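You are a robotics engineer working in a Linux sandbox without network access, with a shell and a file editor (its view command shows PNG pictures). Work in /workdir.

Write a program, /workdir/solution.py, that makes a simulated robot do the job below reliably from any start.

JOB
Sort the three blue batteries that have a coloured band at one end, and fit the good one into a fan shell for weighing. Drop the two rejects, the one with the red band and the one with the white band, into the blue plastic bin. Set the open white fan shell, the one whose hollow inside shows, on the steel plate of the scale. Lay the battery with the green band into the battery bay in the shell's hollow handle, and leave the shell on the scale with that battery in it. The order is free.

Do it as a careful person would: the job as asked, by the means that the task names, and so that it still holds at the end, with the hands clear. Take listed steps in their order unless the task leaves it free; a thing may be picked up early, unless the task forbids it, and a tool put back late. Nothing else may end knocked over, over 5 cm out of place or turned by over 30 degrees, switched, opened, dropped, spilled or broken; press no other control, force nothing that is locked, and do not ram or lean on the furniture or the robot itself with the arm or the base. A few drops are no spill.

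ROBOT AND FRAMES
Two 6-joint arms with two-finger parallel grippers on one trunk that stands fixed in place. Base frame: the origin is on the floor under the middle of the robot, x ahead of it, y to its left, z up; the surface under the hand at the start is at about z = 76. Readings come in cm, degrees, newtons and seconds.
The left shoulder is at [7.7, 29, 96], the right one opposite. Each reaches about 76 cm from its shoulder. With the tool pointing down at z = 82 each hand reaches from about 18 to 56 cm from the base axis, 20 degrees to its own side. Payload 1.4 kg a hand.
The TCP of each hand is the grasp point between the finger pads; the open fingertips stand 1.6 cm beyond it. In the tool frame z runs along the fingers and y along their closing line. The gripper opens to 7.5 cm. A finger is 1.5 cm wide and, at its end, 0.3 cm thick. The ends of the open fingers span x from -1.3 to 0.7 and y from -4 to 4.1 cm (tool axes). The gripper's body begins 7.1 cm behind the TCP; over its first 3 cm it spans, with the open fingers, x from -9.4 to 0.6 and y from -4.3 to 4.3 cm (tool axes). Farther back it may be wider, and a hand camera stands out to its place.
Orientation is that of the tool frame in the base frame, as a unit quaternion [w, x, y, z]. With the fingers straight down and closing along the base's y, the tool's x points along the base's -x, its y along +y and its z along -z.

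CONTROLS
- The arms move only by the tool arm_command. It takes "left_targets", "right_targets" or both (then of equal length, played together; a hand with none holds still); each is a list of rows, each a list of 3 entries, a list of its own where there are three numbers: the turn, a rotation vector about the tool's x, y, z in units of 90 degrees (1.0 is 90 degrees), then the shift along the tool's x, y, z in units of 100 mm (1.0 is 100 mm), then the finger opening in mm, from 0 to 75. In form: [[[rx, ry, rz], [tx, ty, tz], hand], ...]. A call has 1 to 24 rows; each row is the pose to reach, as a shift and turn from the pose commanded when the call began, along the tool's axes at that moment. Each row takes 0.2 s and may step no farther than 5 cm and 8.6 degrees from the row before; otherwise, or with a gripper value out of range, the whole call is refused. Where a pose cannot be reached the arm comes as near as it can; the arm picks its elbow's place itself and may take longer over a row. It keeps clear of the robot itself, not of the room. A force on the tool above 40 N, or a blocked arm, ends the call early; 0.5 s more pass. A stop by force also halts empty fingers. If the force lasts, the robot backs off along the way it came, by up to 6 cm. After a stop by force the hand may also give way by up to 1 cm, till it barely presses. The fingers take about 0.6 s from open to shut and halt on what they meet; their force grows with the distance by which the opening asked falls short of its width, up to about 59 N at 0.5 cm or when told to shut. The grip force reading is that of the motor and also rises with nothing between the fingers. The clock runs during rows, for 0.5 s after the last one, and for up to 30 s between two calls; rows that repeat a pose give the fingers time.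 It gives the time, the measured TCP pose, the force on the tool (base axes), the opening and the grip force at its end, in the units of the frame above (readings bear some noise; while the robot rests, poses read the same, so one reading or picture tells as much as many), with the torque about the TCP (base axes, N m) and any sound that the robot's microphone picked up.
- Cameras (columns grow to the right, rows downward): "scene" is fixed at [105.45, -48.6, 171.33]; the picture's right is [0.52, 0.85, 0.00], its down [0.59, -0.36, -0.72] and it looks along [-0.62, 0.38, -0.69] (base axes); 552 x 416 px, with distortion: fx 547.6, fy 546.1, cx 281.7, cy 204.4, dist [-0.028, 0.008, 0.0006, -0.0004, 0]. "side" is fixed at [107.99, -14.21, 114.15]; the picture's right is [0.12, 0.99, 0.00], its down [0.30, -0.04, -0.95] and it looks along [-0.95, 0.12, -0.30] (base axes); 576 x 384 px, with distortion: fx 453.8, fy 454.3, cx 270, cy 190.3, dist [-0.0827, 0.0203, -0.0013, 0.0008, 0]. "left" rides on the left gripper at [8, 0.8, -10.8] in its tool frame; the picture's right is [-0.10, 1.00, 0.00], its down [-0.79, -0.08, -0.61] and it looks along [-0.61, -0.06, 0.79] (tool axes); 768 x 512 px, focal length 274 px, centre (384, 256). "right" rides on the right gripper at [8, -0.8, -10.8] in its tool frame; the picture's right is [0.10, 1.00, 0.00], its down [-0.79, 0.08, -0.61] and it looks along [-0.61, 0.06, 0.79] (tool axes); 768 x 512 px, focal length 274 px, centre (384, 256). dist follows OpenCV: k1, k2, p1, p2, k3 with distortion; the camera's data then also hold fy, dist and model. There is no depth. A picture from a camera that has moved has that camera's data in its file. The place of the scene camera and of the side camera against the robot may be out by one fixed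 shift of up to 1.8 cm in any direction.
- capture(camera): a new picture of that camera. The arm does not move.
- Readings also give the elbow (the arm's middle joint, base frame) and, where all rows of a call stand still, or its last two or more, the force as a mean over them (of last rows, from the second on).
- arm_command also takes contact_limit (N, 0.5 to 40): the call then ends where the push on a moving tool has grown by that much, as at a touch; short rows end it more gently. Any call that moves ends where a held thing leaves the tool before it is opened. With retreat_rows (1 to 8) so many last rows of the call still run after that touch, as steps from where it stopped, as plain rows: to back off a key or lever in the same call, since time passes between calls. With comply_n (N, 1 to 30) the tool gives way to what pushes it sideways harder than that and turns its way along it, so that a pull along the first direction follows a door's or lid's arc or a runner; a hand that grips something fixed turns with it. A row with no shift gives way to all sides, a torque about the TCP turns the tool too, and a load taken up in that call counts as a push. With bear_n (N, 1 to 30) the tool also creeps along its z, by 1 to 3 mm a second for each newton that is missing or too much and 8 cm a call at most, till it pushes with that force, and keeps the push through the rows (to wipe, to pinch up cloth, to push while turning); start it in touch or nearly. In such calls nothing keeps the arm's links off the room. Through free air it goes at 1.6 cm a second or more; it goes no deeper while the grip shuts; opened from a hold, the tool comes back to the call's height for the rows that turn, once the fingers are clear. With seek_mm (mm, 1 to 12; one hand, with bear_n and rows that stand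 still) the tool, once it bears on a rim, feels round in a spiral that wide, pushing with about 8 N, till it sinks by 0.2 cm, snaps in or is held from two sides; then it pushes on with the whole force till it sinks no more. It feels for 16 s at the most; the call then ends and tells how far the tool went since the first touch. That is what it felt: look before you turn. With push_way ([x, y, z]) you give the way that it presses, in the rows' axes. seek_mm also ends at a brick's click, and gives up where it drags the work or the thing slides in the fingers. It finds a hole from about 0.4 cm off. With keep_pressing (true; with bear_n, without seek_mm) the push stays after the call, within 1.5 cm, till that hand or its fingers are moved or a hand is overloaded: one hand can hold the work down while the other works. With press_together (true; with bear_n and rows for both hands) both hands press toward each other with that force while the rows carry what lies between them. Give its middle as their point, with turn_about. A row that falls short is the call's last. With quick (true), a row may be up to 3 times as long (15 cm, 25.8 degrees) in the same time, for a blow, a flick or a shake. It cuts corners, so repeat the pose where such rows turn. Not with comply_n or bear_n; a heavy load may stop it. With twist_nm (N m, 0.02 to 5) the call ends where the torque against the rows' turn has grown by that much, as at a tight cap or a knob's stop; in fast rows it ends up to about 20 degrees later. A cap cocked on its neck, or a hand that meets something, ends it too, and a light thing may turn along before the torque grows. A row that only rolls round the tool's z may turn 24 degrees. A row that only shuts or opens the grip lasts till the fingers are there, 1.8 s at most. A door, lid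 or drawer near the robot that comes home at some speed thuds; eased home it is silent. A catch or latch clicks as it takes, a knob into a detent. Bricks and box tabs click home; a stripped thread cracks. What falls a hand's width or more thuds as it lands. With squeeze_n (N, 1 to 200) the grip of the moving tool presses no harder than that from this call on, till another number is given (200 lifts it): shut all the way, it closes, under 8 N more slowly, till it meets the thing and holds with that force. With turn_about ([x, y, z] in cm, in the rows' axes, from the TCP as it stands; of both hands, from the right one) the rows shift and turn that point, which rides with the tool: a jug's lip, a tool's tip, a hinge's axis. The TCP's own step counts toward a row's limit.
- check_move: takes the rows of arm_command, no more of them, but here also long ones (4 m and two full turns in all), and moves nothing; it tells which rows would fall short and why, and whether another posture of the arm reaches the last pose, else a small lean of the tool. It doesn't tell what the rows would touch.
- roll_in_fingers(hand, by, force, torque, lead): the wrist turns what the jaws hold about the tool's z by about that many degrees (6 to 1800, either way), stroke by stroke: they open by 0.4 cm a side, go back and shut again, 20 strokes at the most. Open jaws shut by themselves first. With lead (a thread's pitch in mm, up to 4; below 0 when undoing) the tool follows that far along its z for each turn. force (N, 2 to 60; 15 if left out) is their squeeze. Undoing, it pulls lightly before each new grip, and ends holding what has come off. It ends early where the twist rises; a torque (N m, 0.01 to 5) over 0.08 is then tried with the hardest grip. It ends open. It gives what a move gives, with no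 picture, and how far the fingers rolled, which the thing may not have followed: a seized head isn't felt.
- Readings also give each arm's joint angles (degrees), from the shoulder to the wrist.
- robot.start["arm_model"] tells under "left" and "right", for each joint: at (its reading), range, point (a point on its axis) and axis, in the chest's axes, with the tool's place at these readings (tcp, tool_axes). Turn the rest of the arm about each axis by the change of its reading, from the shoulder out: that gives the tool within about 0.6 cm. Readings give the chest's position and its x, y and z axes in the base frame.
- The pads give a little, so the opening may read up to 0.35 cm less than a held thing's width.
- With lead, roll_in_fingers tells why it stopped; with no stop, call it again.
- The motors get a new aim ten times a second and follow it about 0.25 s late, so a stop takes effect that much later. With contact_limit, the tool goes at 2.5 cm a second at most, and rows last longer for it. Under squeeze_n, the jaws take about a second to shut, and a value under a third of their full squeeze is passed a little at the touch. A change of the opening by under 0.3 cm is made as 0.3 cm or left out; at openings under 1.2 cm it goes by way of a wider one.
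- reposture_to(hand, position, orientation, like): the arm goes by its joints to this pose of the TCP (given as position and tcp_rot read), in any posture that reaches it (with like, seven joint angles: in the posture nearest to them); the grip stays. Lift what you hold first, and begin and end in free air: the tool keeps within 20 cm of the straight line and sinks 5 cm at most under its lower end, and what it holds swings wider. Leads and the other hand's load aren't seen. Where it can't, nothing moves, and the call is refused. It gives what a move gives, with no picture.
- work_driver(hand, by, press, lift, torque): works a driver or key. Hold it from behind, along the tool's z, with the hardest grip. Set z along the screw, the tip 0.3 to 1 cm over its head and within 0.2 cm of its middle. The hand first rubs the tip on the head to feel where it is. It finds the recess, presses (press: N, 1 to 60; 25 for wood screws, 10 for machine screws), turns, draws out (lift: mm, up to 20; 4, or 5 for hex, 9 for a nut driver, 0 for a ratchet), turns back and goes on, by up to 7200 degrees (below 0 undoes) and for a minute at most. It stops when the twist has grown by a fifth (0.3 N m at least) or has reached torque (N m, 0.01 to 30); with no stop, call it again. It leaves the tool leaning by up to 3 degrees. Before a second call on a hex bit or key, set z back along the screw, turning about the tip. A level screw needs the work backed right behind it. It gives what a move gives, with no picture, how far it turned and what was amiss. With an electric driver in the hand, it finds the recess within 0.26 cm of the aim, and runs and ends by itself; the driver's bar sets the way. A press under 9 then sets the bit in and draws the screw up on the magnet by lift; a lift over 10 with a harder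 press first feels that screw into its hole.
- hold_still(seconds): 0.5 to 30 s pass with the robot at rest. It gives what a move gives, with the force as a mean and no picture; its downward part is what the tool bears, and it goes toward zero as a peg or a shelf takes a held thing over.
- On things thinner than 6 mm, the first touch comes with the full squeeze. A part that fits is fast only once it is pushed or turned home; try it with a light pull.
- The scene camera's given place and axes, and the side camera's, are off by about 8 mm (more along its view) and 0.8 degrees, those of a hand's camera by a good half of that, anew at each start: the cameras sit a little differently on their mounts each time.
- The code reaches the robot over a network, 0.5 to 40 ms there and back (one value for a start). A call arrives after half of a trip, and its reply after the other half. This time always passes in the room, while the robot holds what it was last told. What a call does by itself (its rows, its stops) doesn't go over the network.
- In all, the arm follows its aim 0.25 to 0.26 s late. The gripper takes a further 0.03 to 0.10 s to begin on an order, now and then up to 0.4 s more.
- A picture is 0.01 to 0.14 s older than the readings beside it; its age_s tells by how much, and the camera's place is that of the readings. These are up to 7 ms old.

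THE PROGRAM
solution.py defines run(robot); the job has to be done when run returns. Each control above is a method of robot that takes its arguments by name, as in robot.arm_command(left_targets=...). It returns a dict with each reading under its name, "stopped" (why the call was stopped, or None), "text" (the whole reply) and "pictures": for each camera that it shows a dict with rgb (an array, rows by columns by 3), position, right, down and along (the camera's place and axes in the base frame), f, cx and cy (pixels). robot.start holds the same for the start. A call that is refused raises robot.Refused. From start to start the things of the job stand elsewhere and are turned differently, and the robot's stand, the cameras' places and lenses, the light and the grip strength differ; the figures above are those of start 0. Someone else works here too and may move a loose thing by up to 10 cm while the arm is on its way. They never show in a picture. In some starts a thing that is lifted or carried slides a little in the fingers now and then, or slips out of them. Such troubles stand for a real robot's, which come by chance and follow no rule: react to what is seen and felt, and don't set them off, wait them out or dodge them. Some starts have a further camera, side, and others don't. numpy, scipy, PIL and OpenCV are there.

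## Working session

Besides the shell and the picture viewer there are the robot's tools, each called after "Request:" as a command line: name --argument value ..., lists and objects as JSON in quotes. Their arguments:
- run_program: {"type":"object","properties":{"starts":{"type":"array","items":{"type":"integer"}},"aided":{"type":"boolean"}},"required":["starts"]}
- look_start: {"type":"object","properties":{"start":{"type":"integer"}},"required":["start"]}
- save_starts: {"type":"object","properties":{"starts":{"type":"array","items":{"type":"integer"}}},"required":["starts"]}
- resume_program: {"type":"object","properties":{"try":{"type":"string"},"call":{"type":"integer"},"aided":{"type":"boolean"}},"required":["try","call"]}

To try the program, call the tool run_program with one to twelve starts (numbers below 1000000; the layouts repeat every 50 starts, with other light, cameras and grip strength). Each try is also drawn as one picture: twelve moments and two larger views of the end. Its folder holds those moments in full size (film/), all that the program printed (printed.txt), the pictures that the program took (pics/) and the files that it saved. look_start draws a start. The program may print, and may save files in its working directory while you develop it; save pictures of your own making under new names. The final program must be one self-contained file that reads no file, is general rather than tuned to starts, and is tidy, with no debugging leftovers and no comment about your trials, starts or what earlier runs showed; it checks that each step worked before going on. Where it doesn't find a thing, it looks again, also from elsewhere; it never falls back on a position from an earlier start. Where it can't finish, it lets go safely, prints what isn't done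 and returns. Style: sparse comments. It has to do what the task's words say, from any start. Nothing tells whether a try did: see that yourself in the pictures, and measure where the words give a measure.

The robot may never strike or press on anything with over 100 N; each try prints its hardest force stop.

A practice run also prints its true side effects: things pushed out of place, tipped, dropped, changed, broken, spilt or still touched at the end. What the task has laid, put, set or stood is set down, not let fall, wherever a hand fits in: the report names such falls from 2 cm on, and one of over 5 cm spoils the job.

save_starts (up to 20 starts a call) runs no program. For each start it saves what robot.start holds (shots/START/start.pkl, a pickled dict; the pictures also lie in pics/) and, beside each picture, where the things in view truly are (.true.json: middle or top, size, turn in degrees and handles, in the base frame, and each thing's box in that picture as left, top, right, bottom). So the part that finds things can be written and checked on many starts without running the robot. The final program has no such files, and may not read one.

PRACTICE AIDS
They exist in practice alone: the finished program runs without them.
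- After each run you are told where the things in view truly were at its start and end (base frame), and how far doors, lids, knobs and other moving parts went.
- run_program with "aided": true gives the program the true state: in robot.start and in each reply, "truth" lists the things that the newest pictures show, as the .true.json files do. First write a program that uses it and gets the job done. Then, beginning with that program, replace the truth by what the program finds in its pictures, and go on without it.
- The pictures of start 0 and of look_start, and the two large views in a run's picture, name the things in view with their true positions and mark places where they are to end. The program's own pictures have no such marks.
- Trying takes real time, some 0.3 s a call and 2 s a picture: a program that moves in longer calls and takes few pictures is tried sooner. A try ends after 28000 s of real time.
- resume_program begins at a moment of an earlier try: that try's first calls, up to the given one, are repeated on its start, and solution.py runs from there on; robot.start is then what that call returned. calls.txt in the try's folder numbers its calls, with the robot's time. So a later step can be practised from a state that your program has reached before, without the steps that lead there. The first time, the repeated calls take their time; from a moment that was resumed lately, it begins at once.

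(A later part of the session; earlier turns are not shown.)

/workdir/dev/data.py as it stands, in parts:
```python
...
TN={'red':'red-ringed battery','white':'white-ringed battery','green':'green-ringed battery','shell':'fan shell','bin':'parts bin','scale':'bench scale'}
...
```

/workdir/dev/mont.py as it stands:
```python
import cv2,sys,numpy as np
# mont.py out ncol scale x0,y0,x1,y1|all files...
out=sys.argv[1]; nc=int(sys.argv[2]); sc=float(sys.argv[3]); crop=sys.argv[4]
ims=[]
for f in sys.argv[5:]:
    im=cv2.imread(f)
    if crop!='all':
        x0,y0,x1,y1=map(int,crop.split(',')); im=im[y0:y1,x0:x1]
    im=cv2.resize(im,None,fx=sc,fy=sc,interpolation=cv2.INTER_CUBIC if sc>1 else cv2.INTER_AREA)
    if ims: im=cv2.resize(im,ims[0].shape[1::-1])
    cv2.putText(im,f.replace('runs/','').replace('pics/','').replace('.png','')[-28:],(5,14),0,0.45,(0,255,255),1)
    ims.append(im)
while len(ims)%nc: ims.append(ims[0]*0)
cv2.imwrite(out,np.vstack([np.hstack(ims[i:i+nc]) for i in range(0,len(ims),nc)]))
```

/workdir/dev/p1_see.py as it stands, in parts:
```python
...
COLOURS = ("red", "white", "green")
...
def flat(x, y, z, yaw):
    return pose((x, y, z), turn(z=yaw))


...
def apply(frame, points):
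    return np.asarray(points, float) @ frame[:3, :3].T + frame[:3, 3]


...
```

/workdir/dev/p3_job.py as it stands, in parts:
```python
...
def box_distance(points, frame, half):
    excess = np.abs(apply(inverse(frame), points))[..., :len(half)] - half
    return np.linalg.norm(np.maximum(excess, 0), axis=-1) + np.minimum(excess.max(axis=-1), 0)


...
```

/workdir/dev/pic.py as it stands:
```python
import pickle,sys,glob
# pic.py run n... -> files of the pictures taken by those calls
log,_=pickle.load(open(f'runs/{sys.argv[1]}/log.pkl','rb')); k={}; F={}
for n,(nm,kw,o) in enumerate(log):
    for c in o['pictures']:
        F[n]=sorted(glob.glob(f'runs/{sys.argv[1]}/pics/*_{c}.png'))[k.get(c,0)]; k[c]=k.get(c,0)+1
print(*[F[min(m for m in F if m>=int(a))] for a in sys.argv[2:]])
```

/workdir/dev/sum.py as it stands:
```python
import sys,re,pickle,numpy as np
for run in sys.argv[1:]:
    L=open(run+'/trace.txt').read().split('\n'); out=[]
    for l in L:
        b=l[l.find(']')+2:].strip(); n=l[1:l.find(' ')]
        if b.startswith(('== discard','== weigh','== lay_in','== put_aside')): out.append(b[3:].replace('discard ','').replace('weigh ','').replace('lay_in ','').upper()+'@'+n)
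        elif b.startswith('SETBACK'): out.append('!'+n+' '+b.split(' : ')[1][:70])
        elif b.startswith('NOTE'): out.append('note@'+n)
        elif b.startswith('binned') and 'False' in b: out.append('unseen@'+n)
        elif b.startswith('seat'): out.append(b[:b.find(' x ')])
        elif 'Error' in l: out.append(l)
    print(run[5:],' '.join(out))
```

```bash
cd /workdir; python3 dev/sum.py runs/009_start29; sed -n '/== discard white/,$p' runs/009_start29/trace.txt | grep -v "travel.*29.00" | head -75 | cut -c1-190
```

```text
009_start29 RED@0 WHITE@24 !32 the white-banded battery is not properly between the fingers WHITE@36 !47 the white-banded battery is not properly between the fingers WHITE@51 !65 the white-banded battery is not properly between the fingers SHELL@69 GREEN@96 seat [-0.6, 0.37, 0.01] WHITE@121 !138 the right arm fell short PUT_ASIDE@139 WHITE@148 unseen@175 unseen@175 unseen@175 unseen@175 RED@175
[24 35s] == discard white
[24 35s] grasp white left cost 0.8 (-0.17 -0.05 0.96 y-0.5) lean -10 side -3 at (24.06 4.52 76.98 y129.7)
[25 39s]  travel left (25.56 3.51 86.79 y129.2) lean -10 side -3 off [0.1, 0.3, 0.1]
[26 39s]   sight white (23.74 5.00 77.08 y128.0) sh 1.00 su 0.80 tilt [-0.2, -0.1] tool-in [-2.07, -0.8, 9.84] TRUE [23.3, 4.1, 76.9] y134.0 t0
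[26 39s] grasp white left cost -0.6 (-0.17 -0.05 0.96 y-0.5) lean -10 side -3 at (23.74 5.00 77.08 y128.0)
[27 42s]    move (24.32 4.59 80.99 y127.5) err [0.12, -0.29, 0.19] trail [-0.2, -0.06, -0.32] F [2.1, -2.5, 0.0]
[28 42s]   sight white (23.79 4.52 77.03 y128.4) sh 1.00 su 0.74 tilt [0.1, 0.1] tool-in [-0.58, -0.37, 4.15] TRUE [23.3, 4.1, 76.9] y134.0 t0
[30 44s]    move (23.98 4.39 78.28 y127.8) err [0.0, 0.07, -0.07] trail [-0.15, -0.33, -0.2] F [-0.1, 1.7, 1.0]
[31 44s]   sight white (23.78 4.35 77.05 y130.4) sh 1.00 su 0.80 tilt [0.8, 0.7] tool-in [-0.04, -0.22, 1.16] TRUE [23.3, 4.1, 76.9] y134.0 t0
[32 45s]    grip 0 gap 2.82
[32 45s] SETBACK in discard : the white-banded battery is not properly between the fingers
[32 45s] == recover
[34 48s]    grip 3.82 gap 3.81
[35 50s]    move (25.25 3.54 86.85 y127.9) err [-0.37, 0.1, -0.78] trail [0.28, -0.47, 0.57] F [-0.8, 0.4, -1.8]
[36 51s]    grip 7.5 gap 7.5
[36 51s] == discard white
[36 51s] grasp white left cost 1.0 (-0.17 -0.05 0.96 y-0.5) lean -10 side -3 at (23.78 4.35 77.05 y130.4)
[37 53s]  travel left (25.30 3.36 86.86 y129.8) lean -10 side -3 off [-0.3, 0.2, -0.5]
[38 53s]   sight white (23.93 5.01 77.15 y128.4) sh 1.00 su 0.83 tilt [-0.1, -0.2] tool-in [-1.85, 0.06, 9.19] TRUE [23.3, 4.1, 76.9] y134.0 t0
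[38 53s] grasp white left cost 1.0 (0.33 -0.05 0.96 y-0.5) lean -10 side -3 at (23.93 5.01 77.15 y128.4)
[39 55s]    move (24.20 4.99 81.06 y127.9) err [0.17, -0.3, 0.65] trail [0.09, 0.14, -0.13] F [2.9, -4.6, -0.1]
[40 55s]   sight white (23.82 4.63 76.97 y128.4) sh 1.00 su 0.83 tilt [0.2, 0.1] tool-in [-0.3, -0.47, 4.74] TRUE [23.3, 4.1, 76.9] y134.0 t0
[42 57s]    move (23.70 4.89 78.22 y127.9) err [0.07, 0.04, -0.02] trail [-0.34, 0.09, -0.3] F [0.7, 1.1, 1.9]
[43 57s]   sight white (23.77 4.37 77.06 y130.2) sh 1.00 su 0.89 tilt [1.3, 1.2] tool-in [0.42, -0.36, 1.14] TRUE [23.3, 4.1, 76.9] y134.0 t0
[45 59s]    move (23.59 4.66 78.01 y129.7) err [0.09, 0.1, 0.2] trail [-0.52, -0.16, -0.69] F [-0.3, 3.8, 4.3]
[46 59s]   sight white (23.70 4.38 77.09 y130.2) sh 1.00 su 0.89 tilt [0.9, 0.8] tool-in [0.3, -0.23, 1.12] TRUE [23.3, 4.1, 76.9] y134.0 t0
[47 61s]    grip 0 gap 2.95
[47 61s] SETBACK in discard : the white-banded battery is not properly between the fingers
[47 61s] == recover
[49 64s]    grip 3.95 gap 3.93
[50 65s]    move (24.95 3.40 86.79 y129.9) err [-0.58, 0.53, -1.28] trail [0.35, -0.39, 0.56] F [-0.5, -0.2, -2.3]
[51 67s]    grip 7.5 gap 7.5
[51 67s] == discard white
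[51 67s] grasp white left cost 1.9 (-1.28 -0.05 0.94 y-0.3) lean -5 side -3 at (23.70 4.38 77.09 y130.2)
[52 69s]  travel left (25.43 3.14 86.98 y130.0) lean -5 side -3 off [-0.2, -0.1, -0.4]
[53 69s]   sight white (24.00 5.08 77.00 y128.2) sh 1.00 su 0.78 tilt [-0.8, -0.7] tool-in [-2.36, 0.25, 9.62] TRUE [23.3, 4.1, 76.9] y134.0 t0
[53 69s] grasp white left cost 2.0 (-1.28 -0.05 0.94 y-0.3) lean -5 side -3 at (24.00 5.08 77.00 y128.2)
[54 71s]    move (25.08 4.03 80.92 y127.9) err [0.13, -0.22, 0.69] trail [0.04, 0.29, -0.33] F [1.4, -3.5, 0.5]
[55 71s]   sight white (24.04 4.59 76.85 y128.8) sh 1.00 su 0.78 tilt [0.1, 0.0] tool-in [-1.34, -0.42, 4.76] TRUE [23.3, 4.1, 76.9] y134.0 t0
[57 73s]    move (24.91 3.61 78.09 y128.6) err [-0.12, 0.43, 0.0] trail [0.35, -0.62, -0.34] F [-2.8, 3.0, 2.6]
[58 73s]   sight white (23.93 4.33 76.96 y130.2) sh 1.00 su 0.83 tilt [1.3, 1.1] tool-in [-0.77, -0.47, 1.13] TRUE [23.3, 4.1, 76.9] y134.0 t0
[60 75s]    move (24.80 3.38 77.89 y129.9) err [-0.06, 0.39, 0.2] trail [0.45, -1.39, -0.75] F [-2.7, 5.2, 3.9]
[61 75s]   sight white (23.85 4.23 76.93 y130.0) sh 1.00 su 0.76 tilt [0.1, 0.1] tool-in [-0.92, -0.38, 1.16] TRUE [23.3, 4.1, 76.9] y134.0 t0
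[63 77s]    move (24.72 3.28 77.87 y129.8) err [0.0, 0.54, 0.17] trail [0.43, -1.54, -1.12] F [1.8, -1.4, 5.9]
[64 77s]   sight white (23.88 4.21 76.93 y130.4) sh 1.00 su 0.87 tilt [1.7, 1.4] tool-in [-0.84, -0.38, 1.11] TRUE [23.3, 4.1, 76.9] y134.0 t0
[65 78s]    grip 0 gap 3.01
[65 78s] SETBACK in discard : the white-banded battery is not properly between the fingers
[65 78s] == recover
[67 81s]    grip 4.01 gap 4.0
[68 83s]    move (25.51 3.33 86.95 y129.9) err [0.41, -0.65, -1.89] trail [0.18, -0.35, 0.74] F [0.7, -0.1, -2.8]
[69 84s]    grip 7.5 gap 7.5
[69 84s] == weigh shell
[69 84s] grasp shell right cost 0.4 (1.07 0.59 2.15 y-0.3) lean 5 side 3 at (50.89 -12.19 76.12 y164.1)
[71 93s]  travel right (48.81 -12.71 87.23 y163.8) lean 5 side 3 off [-0.1, -0.0, 0.3]
[72 93s]   sight shell (50.40 -11.36 75.93 y163.5) sh 1.00 su 0.95 tilt [3.0, -0.0] tool-in [1.23, 1.81, 11.64] TRUE [50.1, -11.2, 77.3] y167.0 t0
[72 93s] grasp shell right cost -1.2 (1.07 0.59 2.15 y-0.3) lean 5 side 3 at (50.40 -11.36 75.93 y163.5)
[73 95s]    move (48.90 -11.85 81.06 y163.0) err [0.28, 0.01, 0.18] trail [-0.17, 0.02, -0.52] F [1.9, -0.4, 2.5]
[74 95s]   sight shell (50.27 -11.07 75.99 y163.4) sh 1.00 su 0.89 tilt [2.8, -0.2] tool-in [0.83, 1.05, 5.25] TRUE [50.1, -11.2, 77.3] y167.0 t0
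[76 98s]    move (49.04 -11.36 78.44 y162.9) err [0.05, 0.09, 0.03] trail [-0.36, 0.14, -0.68] F [0.6, -0.6, 1.8]
[77 98s]   sight shell (50.14 -10.82 76.01 y163.6) sh 1.00 su 0.87 tilt [2.5, -0.2] tool-in [0.88, 0.73, 2.46] TRUE [50.1, -11.2, 77.3] y167.0 t0
[79 99s]    move (48.94 -11.09 78.16 y163.2) err [-0.09, -0.05, -0.09] trail [-0.16, 0.31, -0.51] F [0.6, -0.9, 1.8]
[80 99s]   sight shell (50.14 -10.80 76.01 y163.7) sh 1.00 su 0.89 tilt [2.4, -0.2] tool-in [1.14, 0.69, 2.06] TRUE [50.1, -11.2, 77.3] y167.0 t0
[81 102s]    grip 0 gap 5.07
[83 104s]    move (48.89 -11.14 81.49 y163.3) err [0.15, 0.09, 0.32] trail [0.21, 0.4, 0.88] F [-0.5, -0.7, -1.9]
[84 104s]   hold shell [-0.91, 0.57, 1.99] x-axis [1.0, -0.01, -0.09] z [-0.09, 0.02, -1.0] gap 5.07 fit [0.9, 0.85] TRUE [50.2, -11.2, 81.1] y168.0 t2
[84 104s] == bring scale
[85 107s]  travel right (37.06 -26.02 81.60 y96.3) lean 5 side 1 off [-0.1, 0.2, -0.3]
[86 107s]   hold shell [-0.85, 0.56, 2.0] x-axis [1.0, -0.01, -0.09] z [-0.09, 0.02, -1.0] gap 5.07 fit [0.9, 0.75] TRUE [37.3, -26.6, 80.9] y101.0 t3
[86 107s]   sight scale (36.36 -27.19 75.95 y-4.1) sh 0.52 su 1.00 tilt [0.1, -0.5] tool-in [0.46, 1.37, 5.4] TRUE [36.0, -27.0, 76.9] y-90.0 t0
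[89 110s]    move (37.46 -26.36 80.66 y95.2) err [-0.27, -0.08, -0.33] trail [0.16, 0.0, -0.02] F [-3.1, 0.8, 0.2]
[92 113s]    borne [-0.02, -0.06, -0.03] trail [-0.09, -0.02, -0.52]
[93 114s]    grip 7.5 gap 7.46
[94 116s]    move (37.19 -25.63 88.49 y95.1) err [-0.41, -0.15, -0.88] trail [0.24, 0.1, 0.47] F [-0.5, -0.2, -1.8]
[95 117s]    grip 7.5 gap 7.46
[96 117s]   sight shell (37.90 -27.43 77.74 y95.8) sh 1.00 su 0.90 tilt [1.4, -2.2] tool-in [1.77, 0.94, 9.87] TRUE [37.8, -27.2, 79.1] y100.0 t0
```

```bash
cd /workdir; python3 dev/mont.py /tmp/m.png 2 1 all $(python3 dev/pic.py 009_start29 26 31 46 64)
```

```text
(no output)
```

View /tmp/m.png

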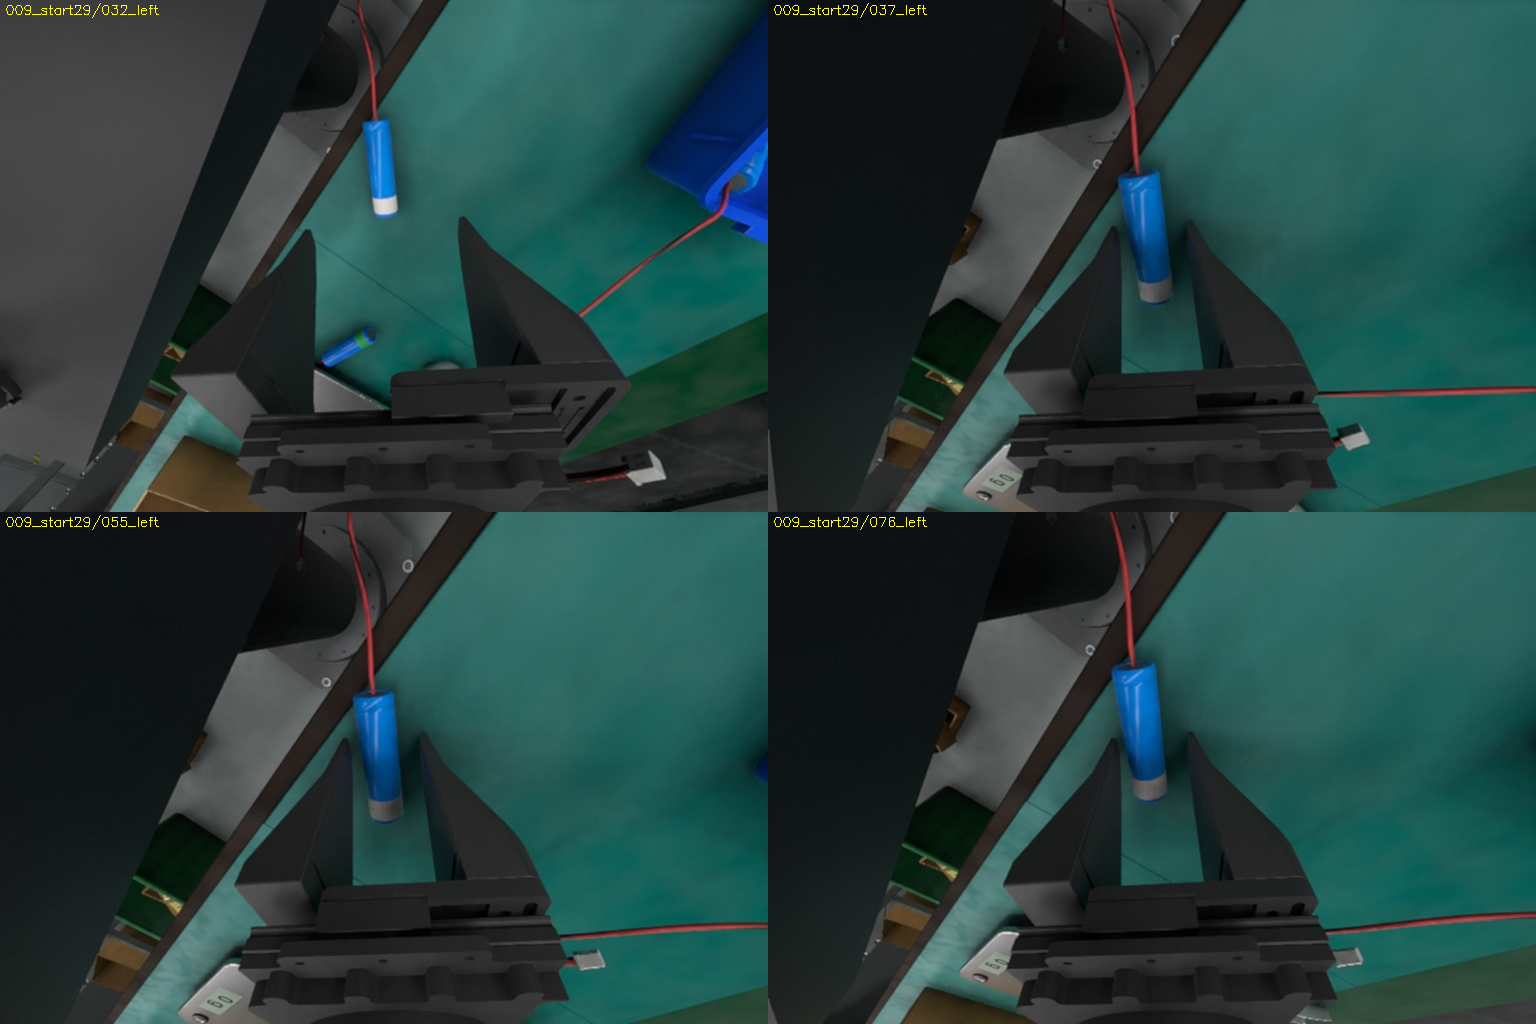

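```bash
cd /workdir; sed -n '/^\[121 /,$p' runs/009_start29/trace.txt | grep -v "travel.*29.00" | head -64 | cut -c1-200
```

```text
[121 144s]   sight shell (37.89 -27.65 77.61 y92.2) sh 1.00 su 0.84 tilt [1.2, -0.6] tool-in [-1.62, 0.45, 8.57] TRUE [37.9, -27.3, 79.1] y96.0 t0
[121 144s]   seat [-0.6, 0.37, 0.01] x [1.0, -0.0, 0.02] fit [1.0, 0.98] TRUE [37.7, -27.7, 78.9] y-84.0 t37
[121 144s] == discard white
[121 144s] grasp white right cost 4.2 (-0.17 -0.05 0.96 y-0.5) lean -10 side -3 at (23.88 4.21 76.93 y130.4)
[123 152s]  travel right (25.40 3.23 86.74 y129.9) lean -10 side -3 off [0.1, -0.3, 0.1]
[124 152s]   sight white (23.30 4.84 77.12 y128.9) sh 1.00 su 0.91 tilt [0.9, 0.8] tool-in [-2.91, -0.53, 9.72] TRUE [23.3, 4.1, 76.9] y134.0 t0
[124 152s] grasp white right cost 3.2 (-0.35 0.00 0.96 y-0.0) lean -20 side 0 at (23.30 4.84 77.12 y128.9)
[125 154s]    move (24.20 3.73 80.87 y128.9) err [0.02, 0.4, 0.21] trail [-0.16, -0.08, -0.31] F [-1.5, -0.3, 1.6]
[126 154s]   sight white (23.26 4.68 77.22 y128.9) sh 1.00 su 0.91 tilt [1.0, 0.9] tool-in [-1.03, -0.4, 3.86] TRUE [23.3, 4.1, 76.9] y134.0 t0
[128 157s]    move (23.55 4.32 78.46 y128.9) err [-0.05, -0.03, -0.12] trail [-0.36, -0.01, -0.23] F [1.1, 0.1, 1.3]
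[129 157s]   sight white (23.16 4.82 77.30 y130.4) sh 1.00 su 0.89 tilt [1.8, 1.5] tool-in [-0.63, 0.09, 1.04] TRUE [23.3, 4.1, 76.9] y134.0 t0
[130 159s]    grip 0 gap 1.76
[132 161s]    move (23.43 4.31 81.82 y128.9) err [-0.07, -0.01, -0.1] trail [0.17, 0.37, 0.77] F [-0.4, -0.2, -2.8]
[133 161s]   hold white [0.08, 0.02, 1.13] x-axis [1.0, -0.0, 0.09] z [0.09, 0.0, -1.0] gap 1.76 fit [0.65, 1.0] TRUE [23.1, 4.1, 80.2] y132.0 t1
[133 161s] == bring bin
[134 164s]  travel right (41.83 21.01 88.41 y123.5) lean -5 side 22 off [0.0, -0.2, -0.1]
[135 164s]   sight bin (39.83 24.00 77.51 y105.1) sh 0.59 su 0.93 tilt [3.1, 0.9] tool-in [-3.63, -1.1, 10.78] TRUE [40.0, 23.0, 79.3] y-161.0 t0
[136 165s]    move (40.33 20.72 86.73 y122.1) err [-0.16, -0.22, -1.31] trail [0.15, 0.45, 1.42] F [-1.4, -3.0, -1.5]
[138 168s] SETBACK in move : the right arm fell short
[138 168s] == recover
[139 169s] == put_aside
[140 172s]  travel right (36.07 -0.17 81.02 y119.9) lean -5 side 0 off [-1.0, -1.8, -1.4]
[143 175s]    move (36.07 -0.17 79.02 y119.9) err [-0.26, -1.13, -0.15] trail [1.26, 2.13, 1.84] F [2.9, 1.8, 0.8]
[145 177s]    borne [-0.26, -1.12, 0.68] trail [1.26, 2.12, 1.21]
[146 178s]    grip 3.5 gap 3.54
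[147 180s]    move (36.35 -2.01 87.42 y120.4) err [-0.02, -0.15, -0.95] trail [1.02, 1.15, 2.39] F [-0.8, -0.6, -2.0]
[148 181s]    grip 7.5 gap 7.5
[148 181s] == discard white
[148 181s] grasp white left cost 0.2 (0.58 -0.00 0.95 y-0.0) lean 5 side 0 at (35.74 -1.11 77.58 y120.3)
[150 192s]  travel left (35.05 0.07 87.49 y120.3) lean 5 side 0 off [0.0, 0.0, 0.2]
[151 192s]   sight white (36.75 -1.92 77.14 y120.5) sh 1.00 su 0.76 tilt [3.8, 2.4] tool-in [2.61, 0.43, 10.53] TRUE [35.7, -1.8, 76.9] y125.0 t0
[151 192s] grasp white left cost -1.3 (0.58 -0.00 0.95 y-0.0) lean 5 side 0 at (36.75 -1.92 77.14 y120.5)
[152 195s]    move (36.45 -1.39 81.09 y120.5) err [-0.02, -0.04, 0.0] trail [0.0, -0.0, -0.18] F [0.5, -0.4, 1.0]
[153 195s]   sight white (36.29 -1.90 77.05 y119.6) sh 1.00 su 0.76 tilt [2.7, 1.6] tool-in [0.34, -0.35, 4.04] TRUE [35.7, -1.8, 76.9] y125.0 t0
[155 197s]    move (36.00 -1.38 78.29 y119.6) err [0.0, 0.03, -0.06] trail [-0.18, -0.03, -0.23] F [1.4, -0.9, 0.3]
[156 197s]   sight white (36.17 -1.82 77.30 y121.3) sh 1.00 su 0.89 tilt [4.8, 3.0] tool-in [0.49, -0.1, 0.93] TRUE [35.7, -1.8, 76.9] y125.0 t0
[157 199s]    grip 0 gap 1.73
[159 201s]    move (35.98 -1.36 81.72 y119.5) err [0.13, -0.17, 0.36] trail [0.05, -0.23, 0.73] F [1.5, -1.8, -0.9]
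[160 201s]   hold white [-0.32, 0.04, 0.93] x-axis [0.99, 0.01, -0.16] z [-0.16, -0.0, -0.99] gap 1.73 fit [0.54, 0.96] TRUE [35.9, -1.9, 80.7] y123.0 t3
[160 201s] == bring bin
[161 205s]  travel left (39.79 24.14 90.19 y90.5) lean -11 side 0 off [0.1, -0.2, -0.4]
[162 205s]   sight bin (40.72 19.59 77.05 y102.0) sh 0.71 su 0.95 tilt [3.4, 1.2] tool-in [4.4, -0.04, 12.69] TRUE [40.4, 18.7, 79.3] y-165.0 t0
[163 207s]  travel left (40.46 19.99 88.61 y117.4) lean 9 side -0 off [-0.1, 0.1, -0.4]
[164 207s]   sight bin (40.63 19.50 76.50 y102.6) sh 0.81 su 1.00 tilt [3.3, 0.5] tool-in [0.64, 0.15, 11.72] TRUE [40.4, 18.7, 79.3] y-165.0 t0
[165 208s]    move (40.37 19.90 86.56 y118.0) err [0.22, -0.06, 0.4] trail [-0.1, -0.04, -0.0] F [3.0, -1.4, 0.3]
[166 210s]    move (40.37 19.90 79.06 y118.0) err [-0.01, -0.09, 0.39] trail [-0.09, 0.04, -0.39] F [1.2, 0.1, 1.6]
[167 211s]    grip 3.2 gap 3.23
[168 213s]    move (39.29 21.65 91.22 y118.1) err [-0.27, 0.18, -0.94] trail [0.2, -0.15, 0.59] F [-0.5, -0.7, -2.2]
[169 215s]    grip 7.5 gap 7.46
[170 215s]   binned white True (40.50 20.00 77.50 y120.0) TRUE [40.4, 18.9, 77.3] y126.0 t9
[170 215s] == inspect
[170 215s] == overview
[175 219s]   binned white True (41.25 18.75 77.50 y130.0) TRUE [40.4, 18.9, 77.3] y126.0 t9
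[175 219s]   binned red False  TRUE [35.1, 39.3, 76.9] y-29.0 t72
[175 219s]   binned red False  TRUE [35.1, 39.3, 76.9] y-29.0 t72
[175 219s]   binned red False  TRUE [35.1, 39.3, 76.9] y-29.0 t72
[175 219s]   binned red False  TRUE [35.1, 39.3, 76.9] y-29.0 t72
[175 219s] survey [('red', '(32.88 39.77 77.10 y-32.1)')] missing []
[175 219s] survey [('shell', '(39.02 -27.98 77.25 y96.1)')] missing []
[175 219s] survey [('green', '(38.69 -28.51 78.62 y-84.3)')] missing []
[175 219s] == discard red
[175 219s] grasp red left cost 0.1 (0.50 0.00 0.90 y180.0) lean -0 side 0 at (32.88 39.77 77.10 y-32.1)
[176 223s]  travel left (33.31 39.50 87.00 y147.9) lean -0 side 0 off [0.1, 0.2, 0.3]
[177 223s]   sight red (34.89 39.42 77.09 y-31.5) sh 1.00 su 0.85 tilt [1.2, 1.8] tool-in [-1.45, -0.51, 10.18] TRUE [35.1, 39.3, 76.9] y-29.0 t72
```

```bash
cd /workdir; sed -n '1,/== discard white/p' runs/009_start29/trace.txt | cut -c1-200 | tail -22; ls runs/009_start29/film; python3 dev/mont.py /tmp/m.png 2 1 all $(python3 dev/pic.py 009_start29 14 17 24) runs/009_start29/film/02*
```

```text
[2 8s]  travel left (34.21 8.37 86.83 y160.5) lean -0 side 3 off [-0.1, -0.3, 0.4]
[3 8s]   sight red (33.99 10.16 77.39 y-22.1) sh 1.00 su 1.00 tilt [1.4, 0.7] tool-in [0.89, -1.88, 9.81] TRUE [33.4, 9.5, 76.9] y-20.0 t0
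[3 8s] grasp red left cost -0.9 (0.50 -0.05 0.90 y180.0) lean -0 side 3 at (33.99 10.16 77.39 y-22.1)
[4 10s]    move (34.41 9.71 81.28 y157.9) err [0.11, -0.03, 0.07] trail [0.0, 0.31, -0.44] F [-0.4, -0.3, 1.4]
[5 10s]   sight red (33.81 10.05 77.76 y-22.5) sh 1.00 su 1.00 tilt [2.1, 5.0] tool-in [0.8, -0.07, 3.59] TRUE [33.4, 9.5, 76.9] y-20.0 t0
[7 12s]    move (34.27 9.79 78.96 y157.5) err [0.22, -0.09, -0.07] trail [0.07, -0.04, -0.2] F [-6.0, 4.5, 0.8]
[8 12s]   sight red (33.55 9.99 77.54 y-22.5) sh 1.00 su 1.00 tilt [2.6, 6.3] tool-in [0.98, 0.1, 1.35] TRUE [33.4, 9.5, 76.9] y-20.0 t0
[10 14s]    move (33.99 9.75 78.44 y157.5) err [0.03, -0.02, -0.06] trail [-0.11, 0.0, -0.14] F [-4.2, 2.7, 0.0]
[11 14s]   sight red (33.49 9.90 77.52 y-22.9) sh 1.00 su 0.96 tilt [2.5, 5.8] tool-in [0.55, 0.05, 0.86] TRUE [33.4, 9.5, 76.9] y-20.0 t0
[12 16s]    grip 0 gap 1.73
[14 18s]    move (33.97 9.71 81.92 y157.4) err [0.12, -0.06, 0.09] trail [0.04, -0.03, 0.66] F [2.9, -1.4, -0.9]
[15 18s]   hold red [0.57, 0.03, 0.82] x-axis [-1.0, -0.0, -0.0] z [0.0, 0.0, -1.0] gap 1.73 fit [0.57, 1.0] TRUE [33.5, 9.5, 80.5] y-19.0 t0
[15 18s] == bring bin
[16 22s]  travel left (41.24 23.34 87.90 y107.0) lean -0 side 0 off [-0.1, -0.1, -0.4]
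[17 22s]   sight bin (41.25 24.27 76.68 y106.6) sh 0.67 su 0.93 tilt [2.3, 4.7] tool-in [-0.96, 0.42, 10.8] TRUE [40.2, 23.9, 79.3] y-161.0 t0
[18 23s]    move (41.39 23.71 86.52 y106.8) err [-0.0, 0.08, 0.24] trail [0.11, 0.03, 0.18] F [3.0, -1.4, 0.5]
[20 25s]    move (41.39 23.71 79.02 y106.8) err [0.12, -0.01, 0.3] trail [-0.18, 0.05, -0.7] F [-3.3, 1.2, 4.2]
[21 31s]    grip 3.2 gap 3.23
[22 33s]    move (41.51 23.68 90.92 y106.7) err [-0.44, 0.22, -1.02] trail [0.25, -0.17, 0.72] F [0.0, -0.9, -3.2]
[23 35s]    grip 7.5 gap 7.47
[24 35s]   binned red True (42.25 24.25 77.50 y-70.0) TRUE [42.0, 24.0, 79.0] y-58.0 t32
[24 35s] == discard white
00_0s.png
01_16s.png
02_39s.png
03_56s.png
04_74s.png
05_95s.png
06_114s.png
07_137s.png
08_167s.png
09_197s.png
10_232s.png
11_250s.png
```

View /tmp/m.png

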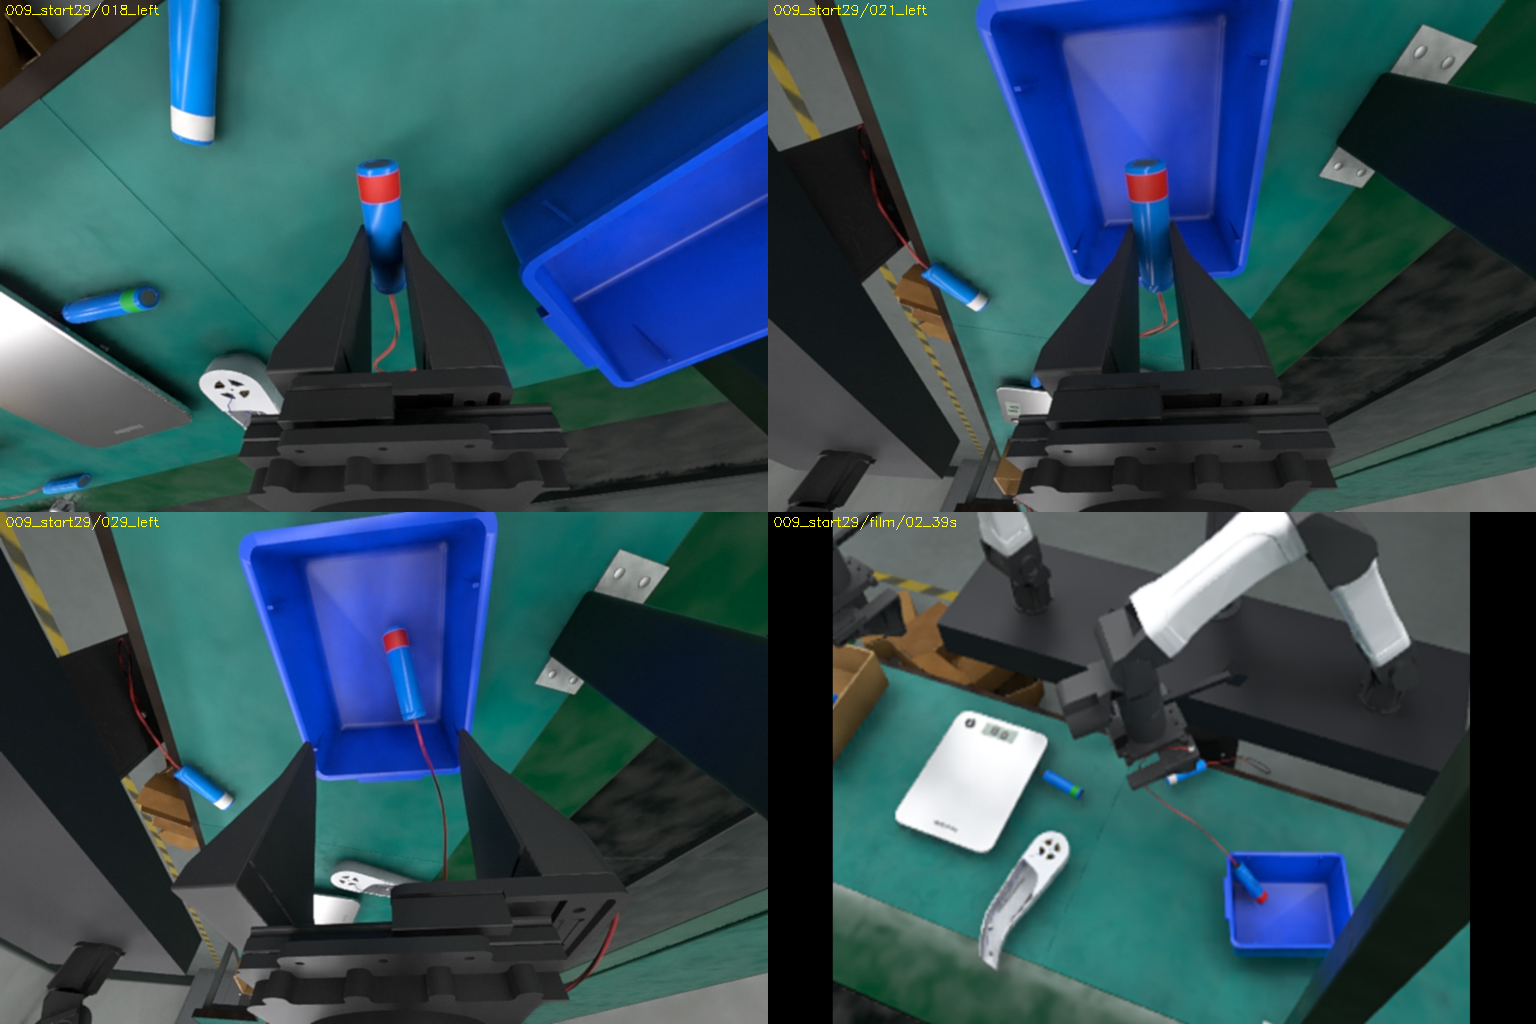

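```bash
cd /workdir; cat > /tmp/d3.py <<'E'
import sys,glob,json; sys.path.insert(0,'/workdir/dev')
from data import *
for s in range(40):
    T={}
    for f in glob.glob(f'shots/{s}/pics/*.true.json'):
        j=json.load(open(f)); j=j if isinstance(j,list) else j.get('things',j.get('truth'))
        for t in j: T.setdefault(t['name'],t)
    sc=flat(*T['bench scale']['centre'][:2],76,0); b=T['parts bin']; bn=flat(*b['centre'][:2],76,b['yaw']+90); sh=T['fan shell']; shf=flat(*sh['centre'][:2],76,sh['yaw'])
    out=[]
    for c in COLOURS:
        t=T.get(TN[c])
        if not t: out.append(c+'?'); continue
        F=flat(*t['centre'],t['yaw']); pts=apply(F,[(x,0,0) for x in np.arange(3.4,15,0.5)])
        pl=T.get(c+'-ringed battery plug')
        for nm,fr,h in (('scale',sc,(11,8.5)),('bin',bn,(7,5.2)),('shell',shf,(9.7,3))):
            d=box_distance(pts,fr,np.array(h))
            if d.min()<1.5: out.append(f"{c}->{nm} d{d.min():.1f} first{(np.argmax(d<1.5))*0.5} plug{pl['centre'] if pl else None}")
    print(s,'scale',sc[:2,3],'green',T[TN['green']]['centre'][:2],T[TN['green']]['yaw'],out)
E
python3 /tmp/d3.py | cut -c1-230
```

```text
0 scale [ 36. -27.] green [38.8, -6.2] -160.0 []
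1 scale [ 41. -27.] green [39.5, -2.5] -8.0 []
2 scale [ 41. -27.] green [34.5, -12.1] 120.0 ['red->shell d-0.5 first9.5 plugNone']
3 scale [ 41. -22.] green [49.5, 6.4] 171.0 []
4 scale [ 41. -22.] green [47.1, 5.2] -73.0 ['white->scale d0.2 first10.5 plugNone']
5 scale [ 46. -32.] green [35.6, -13.6] 129.0 []
6 scale [ 36. -22.] green [38.3, -5.6] 117.0 ['red->shell d-2.7 first6.0 plugNone']
7 scale [ 36. -27.] green [45.4, -13.1] -175.0 []
8 scale [ 36. -22.] green [39.8, -7.2] -12.0 []
9 scale [ 46. -22.] green [51.8, -0.6] 80.0 []
10 scale [ 36. -27.] green [29.2, -9.8] 1.0 ['green->shell d-1.4 first8.0 plugNone']
11 scale [ 36. -22.] green [38.7, -0.2] 67.0 ['red->bin d-1.5 first6.5 plugNone']
12 scale [ 36. -22.] green [45.7, -6.2] 174.0 []
13 scale [ 36. -22.] green [44.8, -4.2] -65.0 ['green->shell d0.7 first3.5 plugNone']
14 scale [ 36. -27.] green [39.2, -8.9] 82.0 []
15 scale [ 36. -22.] green [39.7, 4.8] -150.0 ['red->bin d0.8 first10.0 plugNone']
16 scale [ 36. -27.] green [24.2, -9.9] -19.0 ['red->shell d-2.9 first5.0 plugNone']
17 scale [ 46. -22.] green [43.0, -0.3] -44.0 []
18 scale [ 41. -27.] green [43.8, -13.0] -175.0 []
19 scale [ 36. -17.] green [38.3, -1.2] -138.0 ['green->scale d-2.3 first5.5 plugNone']
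20 scale [ 36. -22.] green [49.2, -6.4] -10.0 []
21 scale [ 41. -17.] green [40.5, 4.9] 79.0 []
22 scale [ 41. -27.] green [40.2, -9.3] 114.0 []
23 scale [ 41. -27.] green [30.1, -4.2] -115.0 ['white->scale d-6.1 first2.0 plugNone']
24 scale [ 36. -27.] green [42.9, -14.6] 2.0 []
25 scale [ 36. -17.] green [33.4, -2.8] -28.0 ['red->scale d0.5 first10.5 plugNone', 'green->scale d-0.9 first6.0 plugNone']
26 scale [ 41. -27.] green [36.8, -9.7] -166.0 []
27 scale [ 36. -27.] green [27.2, -12.2] 141.0 []
28 scale [ 36. -22.] green [37.1, -5.6] -116.0 ['red->bin d-1.0 first6.5 plugNone', 'green->scale d-5.5 first4.0 plugNone']
29 scale [ 36. -27.] green [32.0, -13.4] -102.0 ['green->scale d-4.8 first0.5 plugNone']
30 scale [ 36. -22.] green [36.8, -8.1] -64.0 ['green->scale d-5.0 first1.0 plugNone']
31 scale [ 41. -27.] green [44.4, -7.2] -60.0 ['green->scale d-0.6 first8.0 plugNone']
32 scale [ 36. -22.] green [40.7, -9.4] 149.0 []
33 scale [ 36. -22.] green [30.8, -6.2] 33.0 ['red->bin d1.3 first4.5 plugNone']
34 scale [ 36. -27.] green [41.7, -15.2] -1.0 []
35 scale [ 41. -22.] green [33.5, 5.3] -92.0 []
36 scale [ 36. -27.] green [35.6, -6.3] -87.0 ['green->scale d-2.7 first7.5 plugNone']
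37 scale [ 36. -27.] green [25.8, -14.1] -39.0 ['green->scale d-5.0 first1.5 plugNone']
38 scale [ 36. -27.] green [27.9, -10.4] -178.0 []
39 scale [ 46. -22.] green [40.4, -5.3] -159.0 []
```

```bash
cd /workdir; python3 - <<'E'
import cv2,numpy as np,glob
ims=[]
for s in (19,23,25,28,29,30,31,36,37):
    im=cv2.imread(glob.glob(f'shots/{s}/pics/*_right.png')[0])[0:260,130:640]
    im=im.copy(); cv2.putText(im,str(s),(5,20),0,0.7,(0,255,255),2); ims.append(im)
cv2.imwrite('/tmp/m.png',np.vstack([np.hstack(ims[i:i+3]) for i in (0,3,6)]))
E
```

```text
(no output)
```

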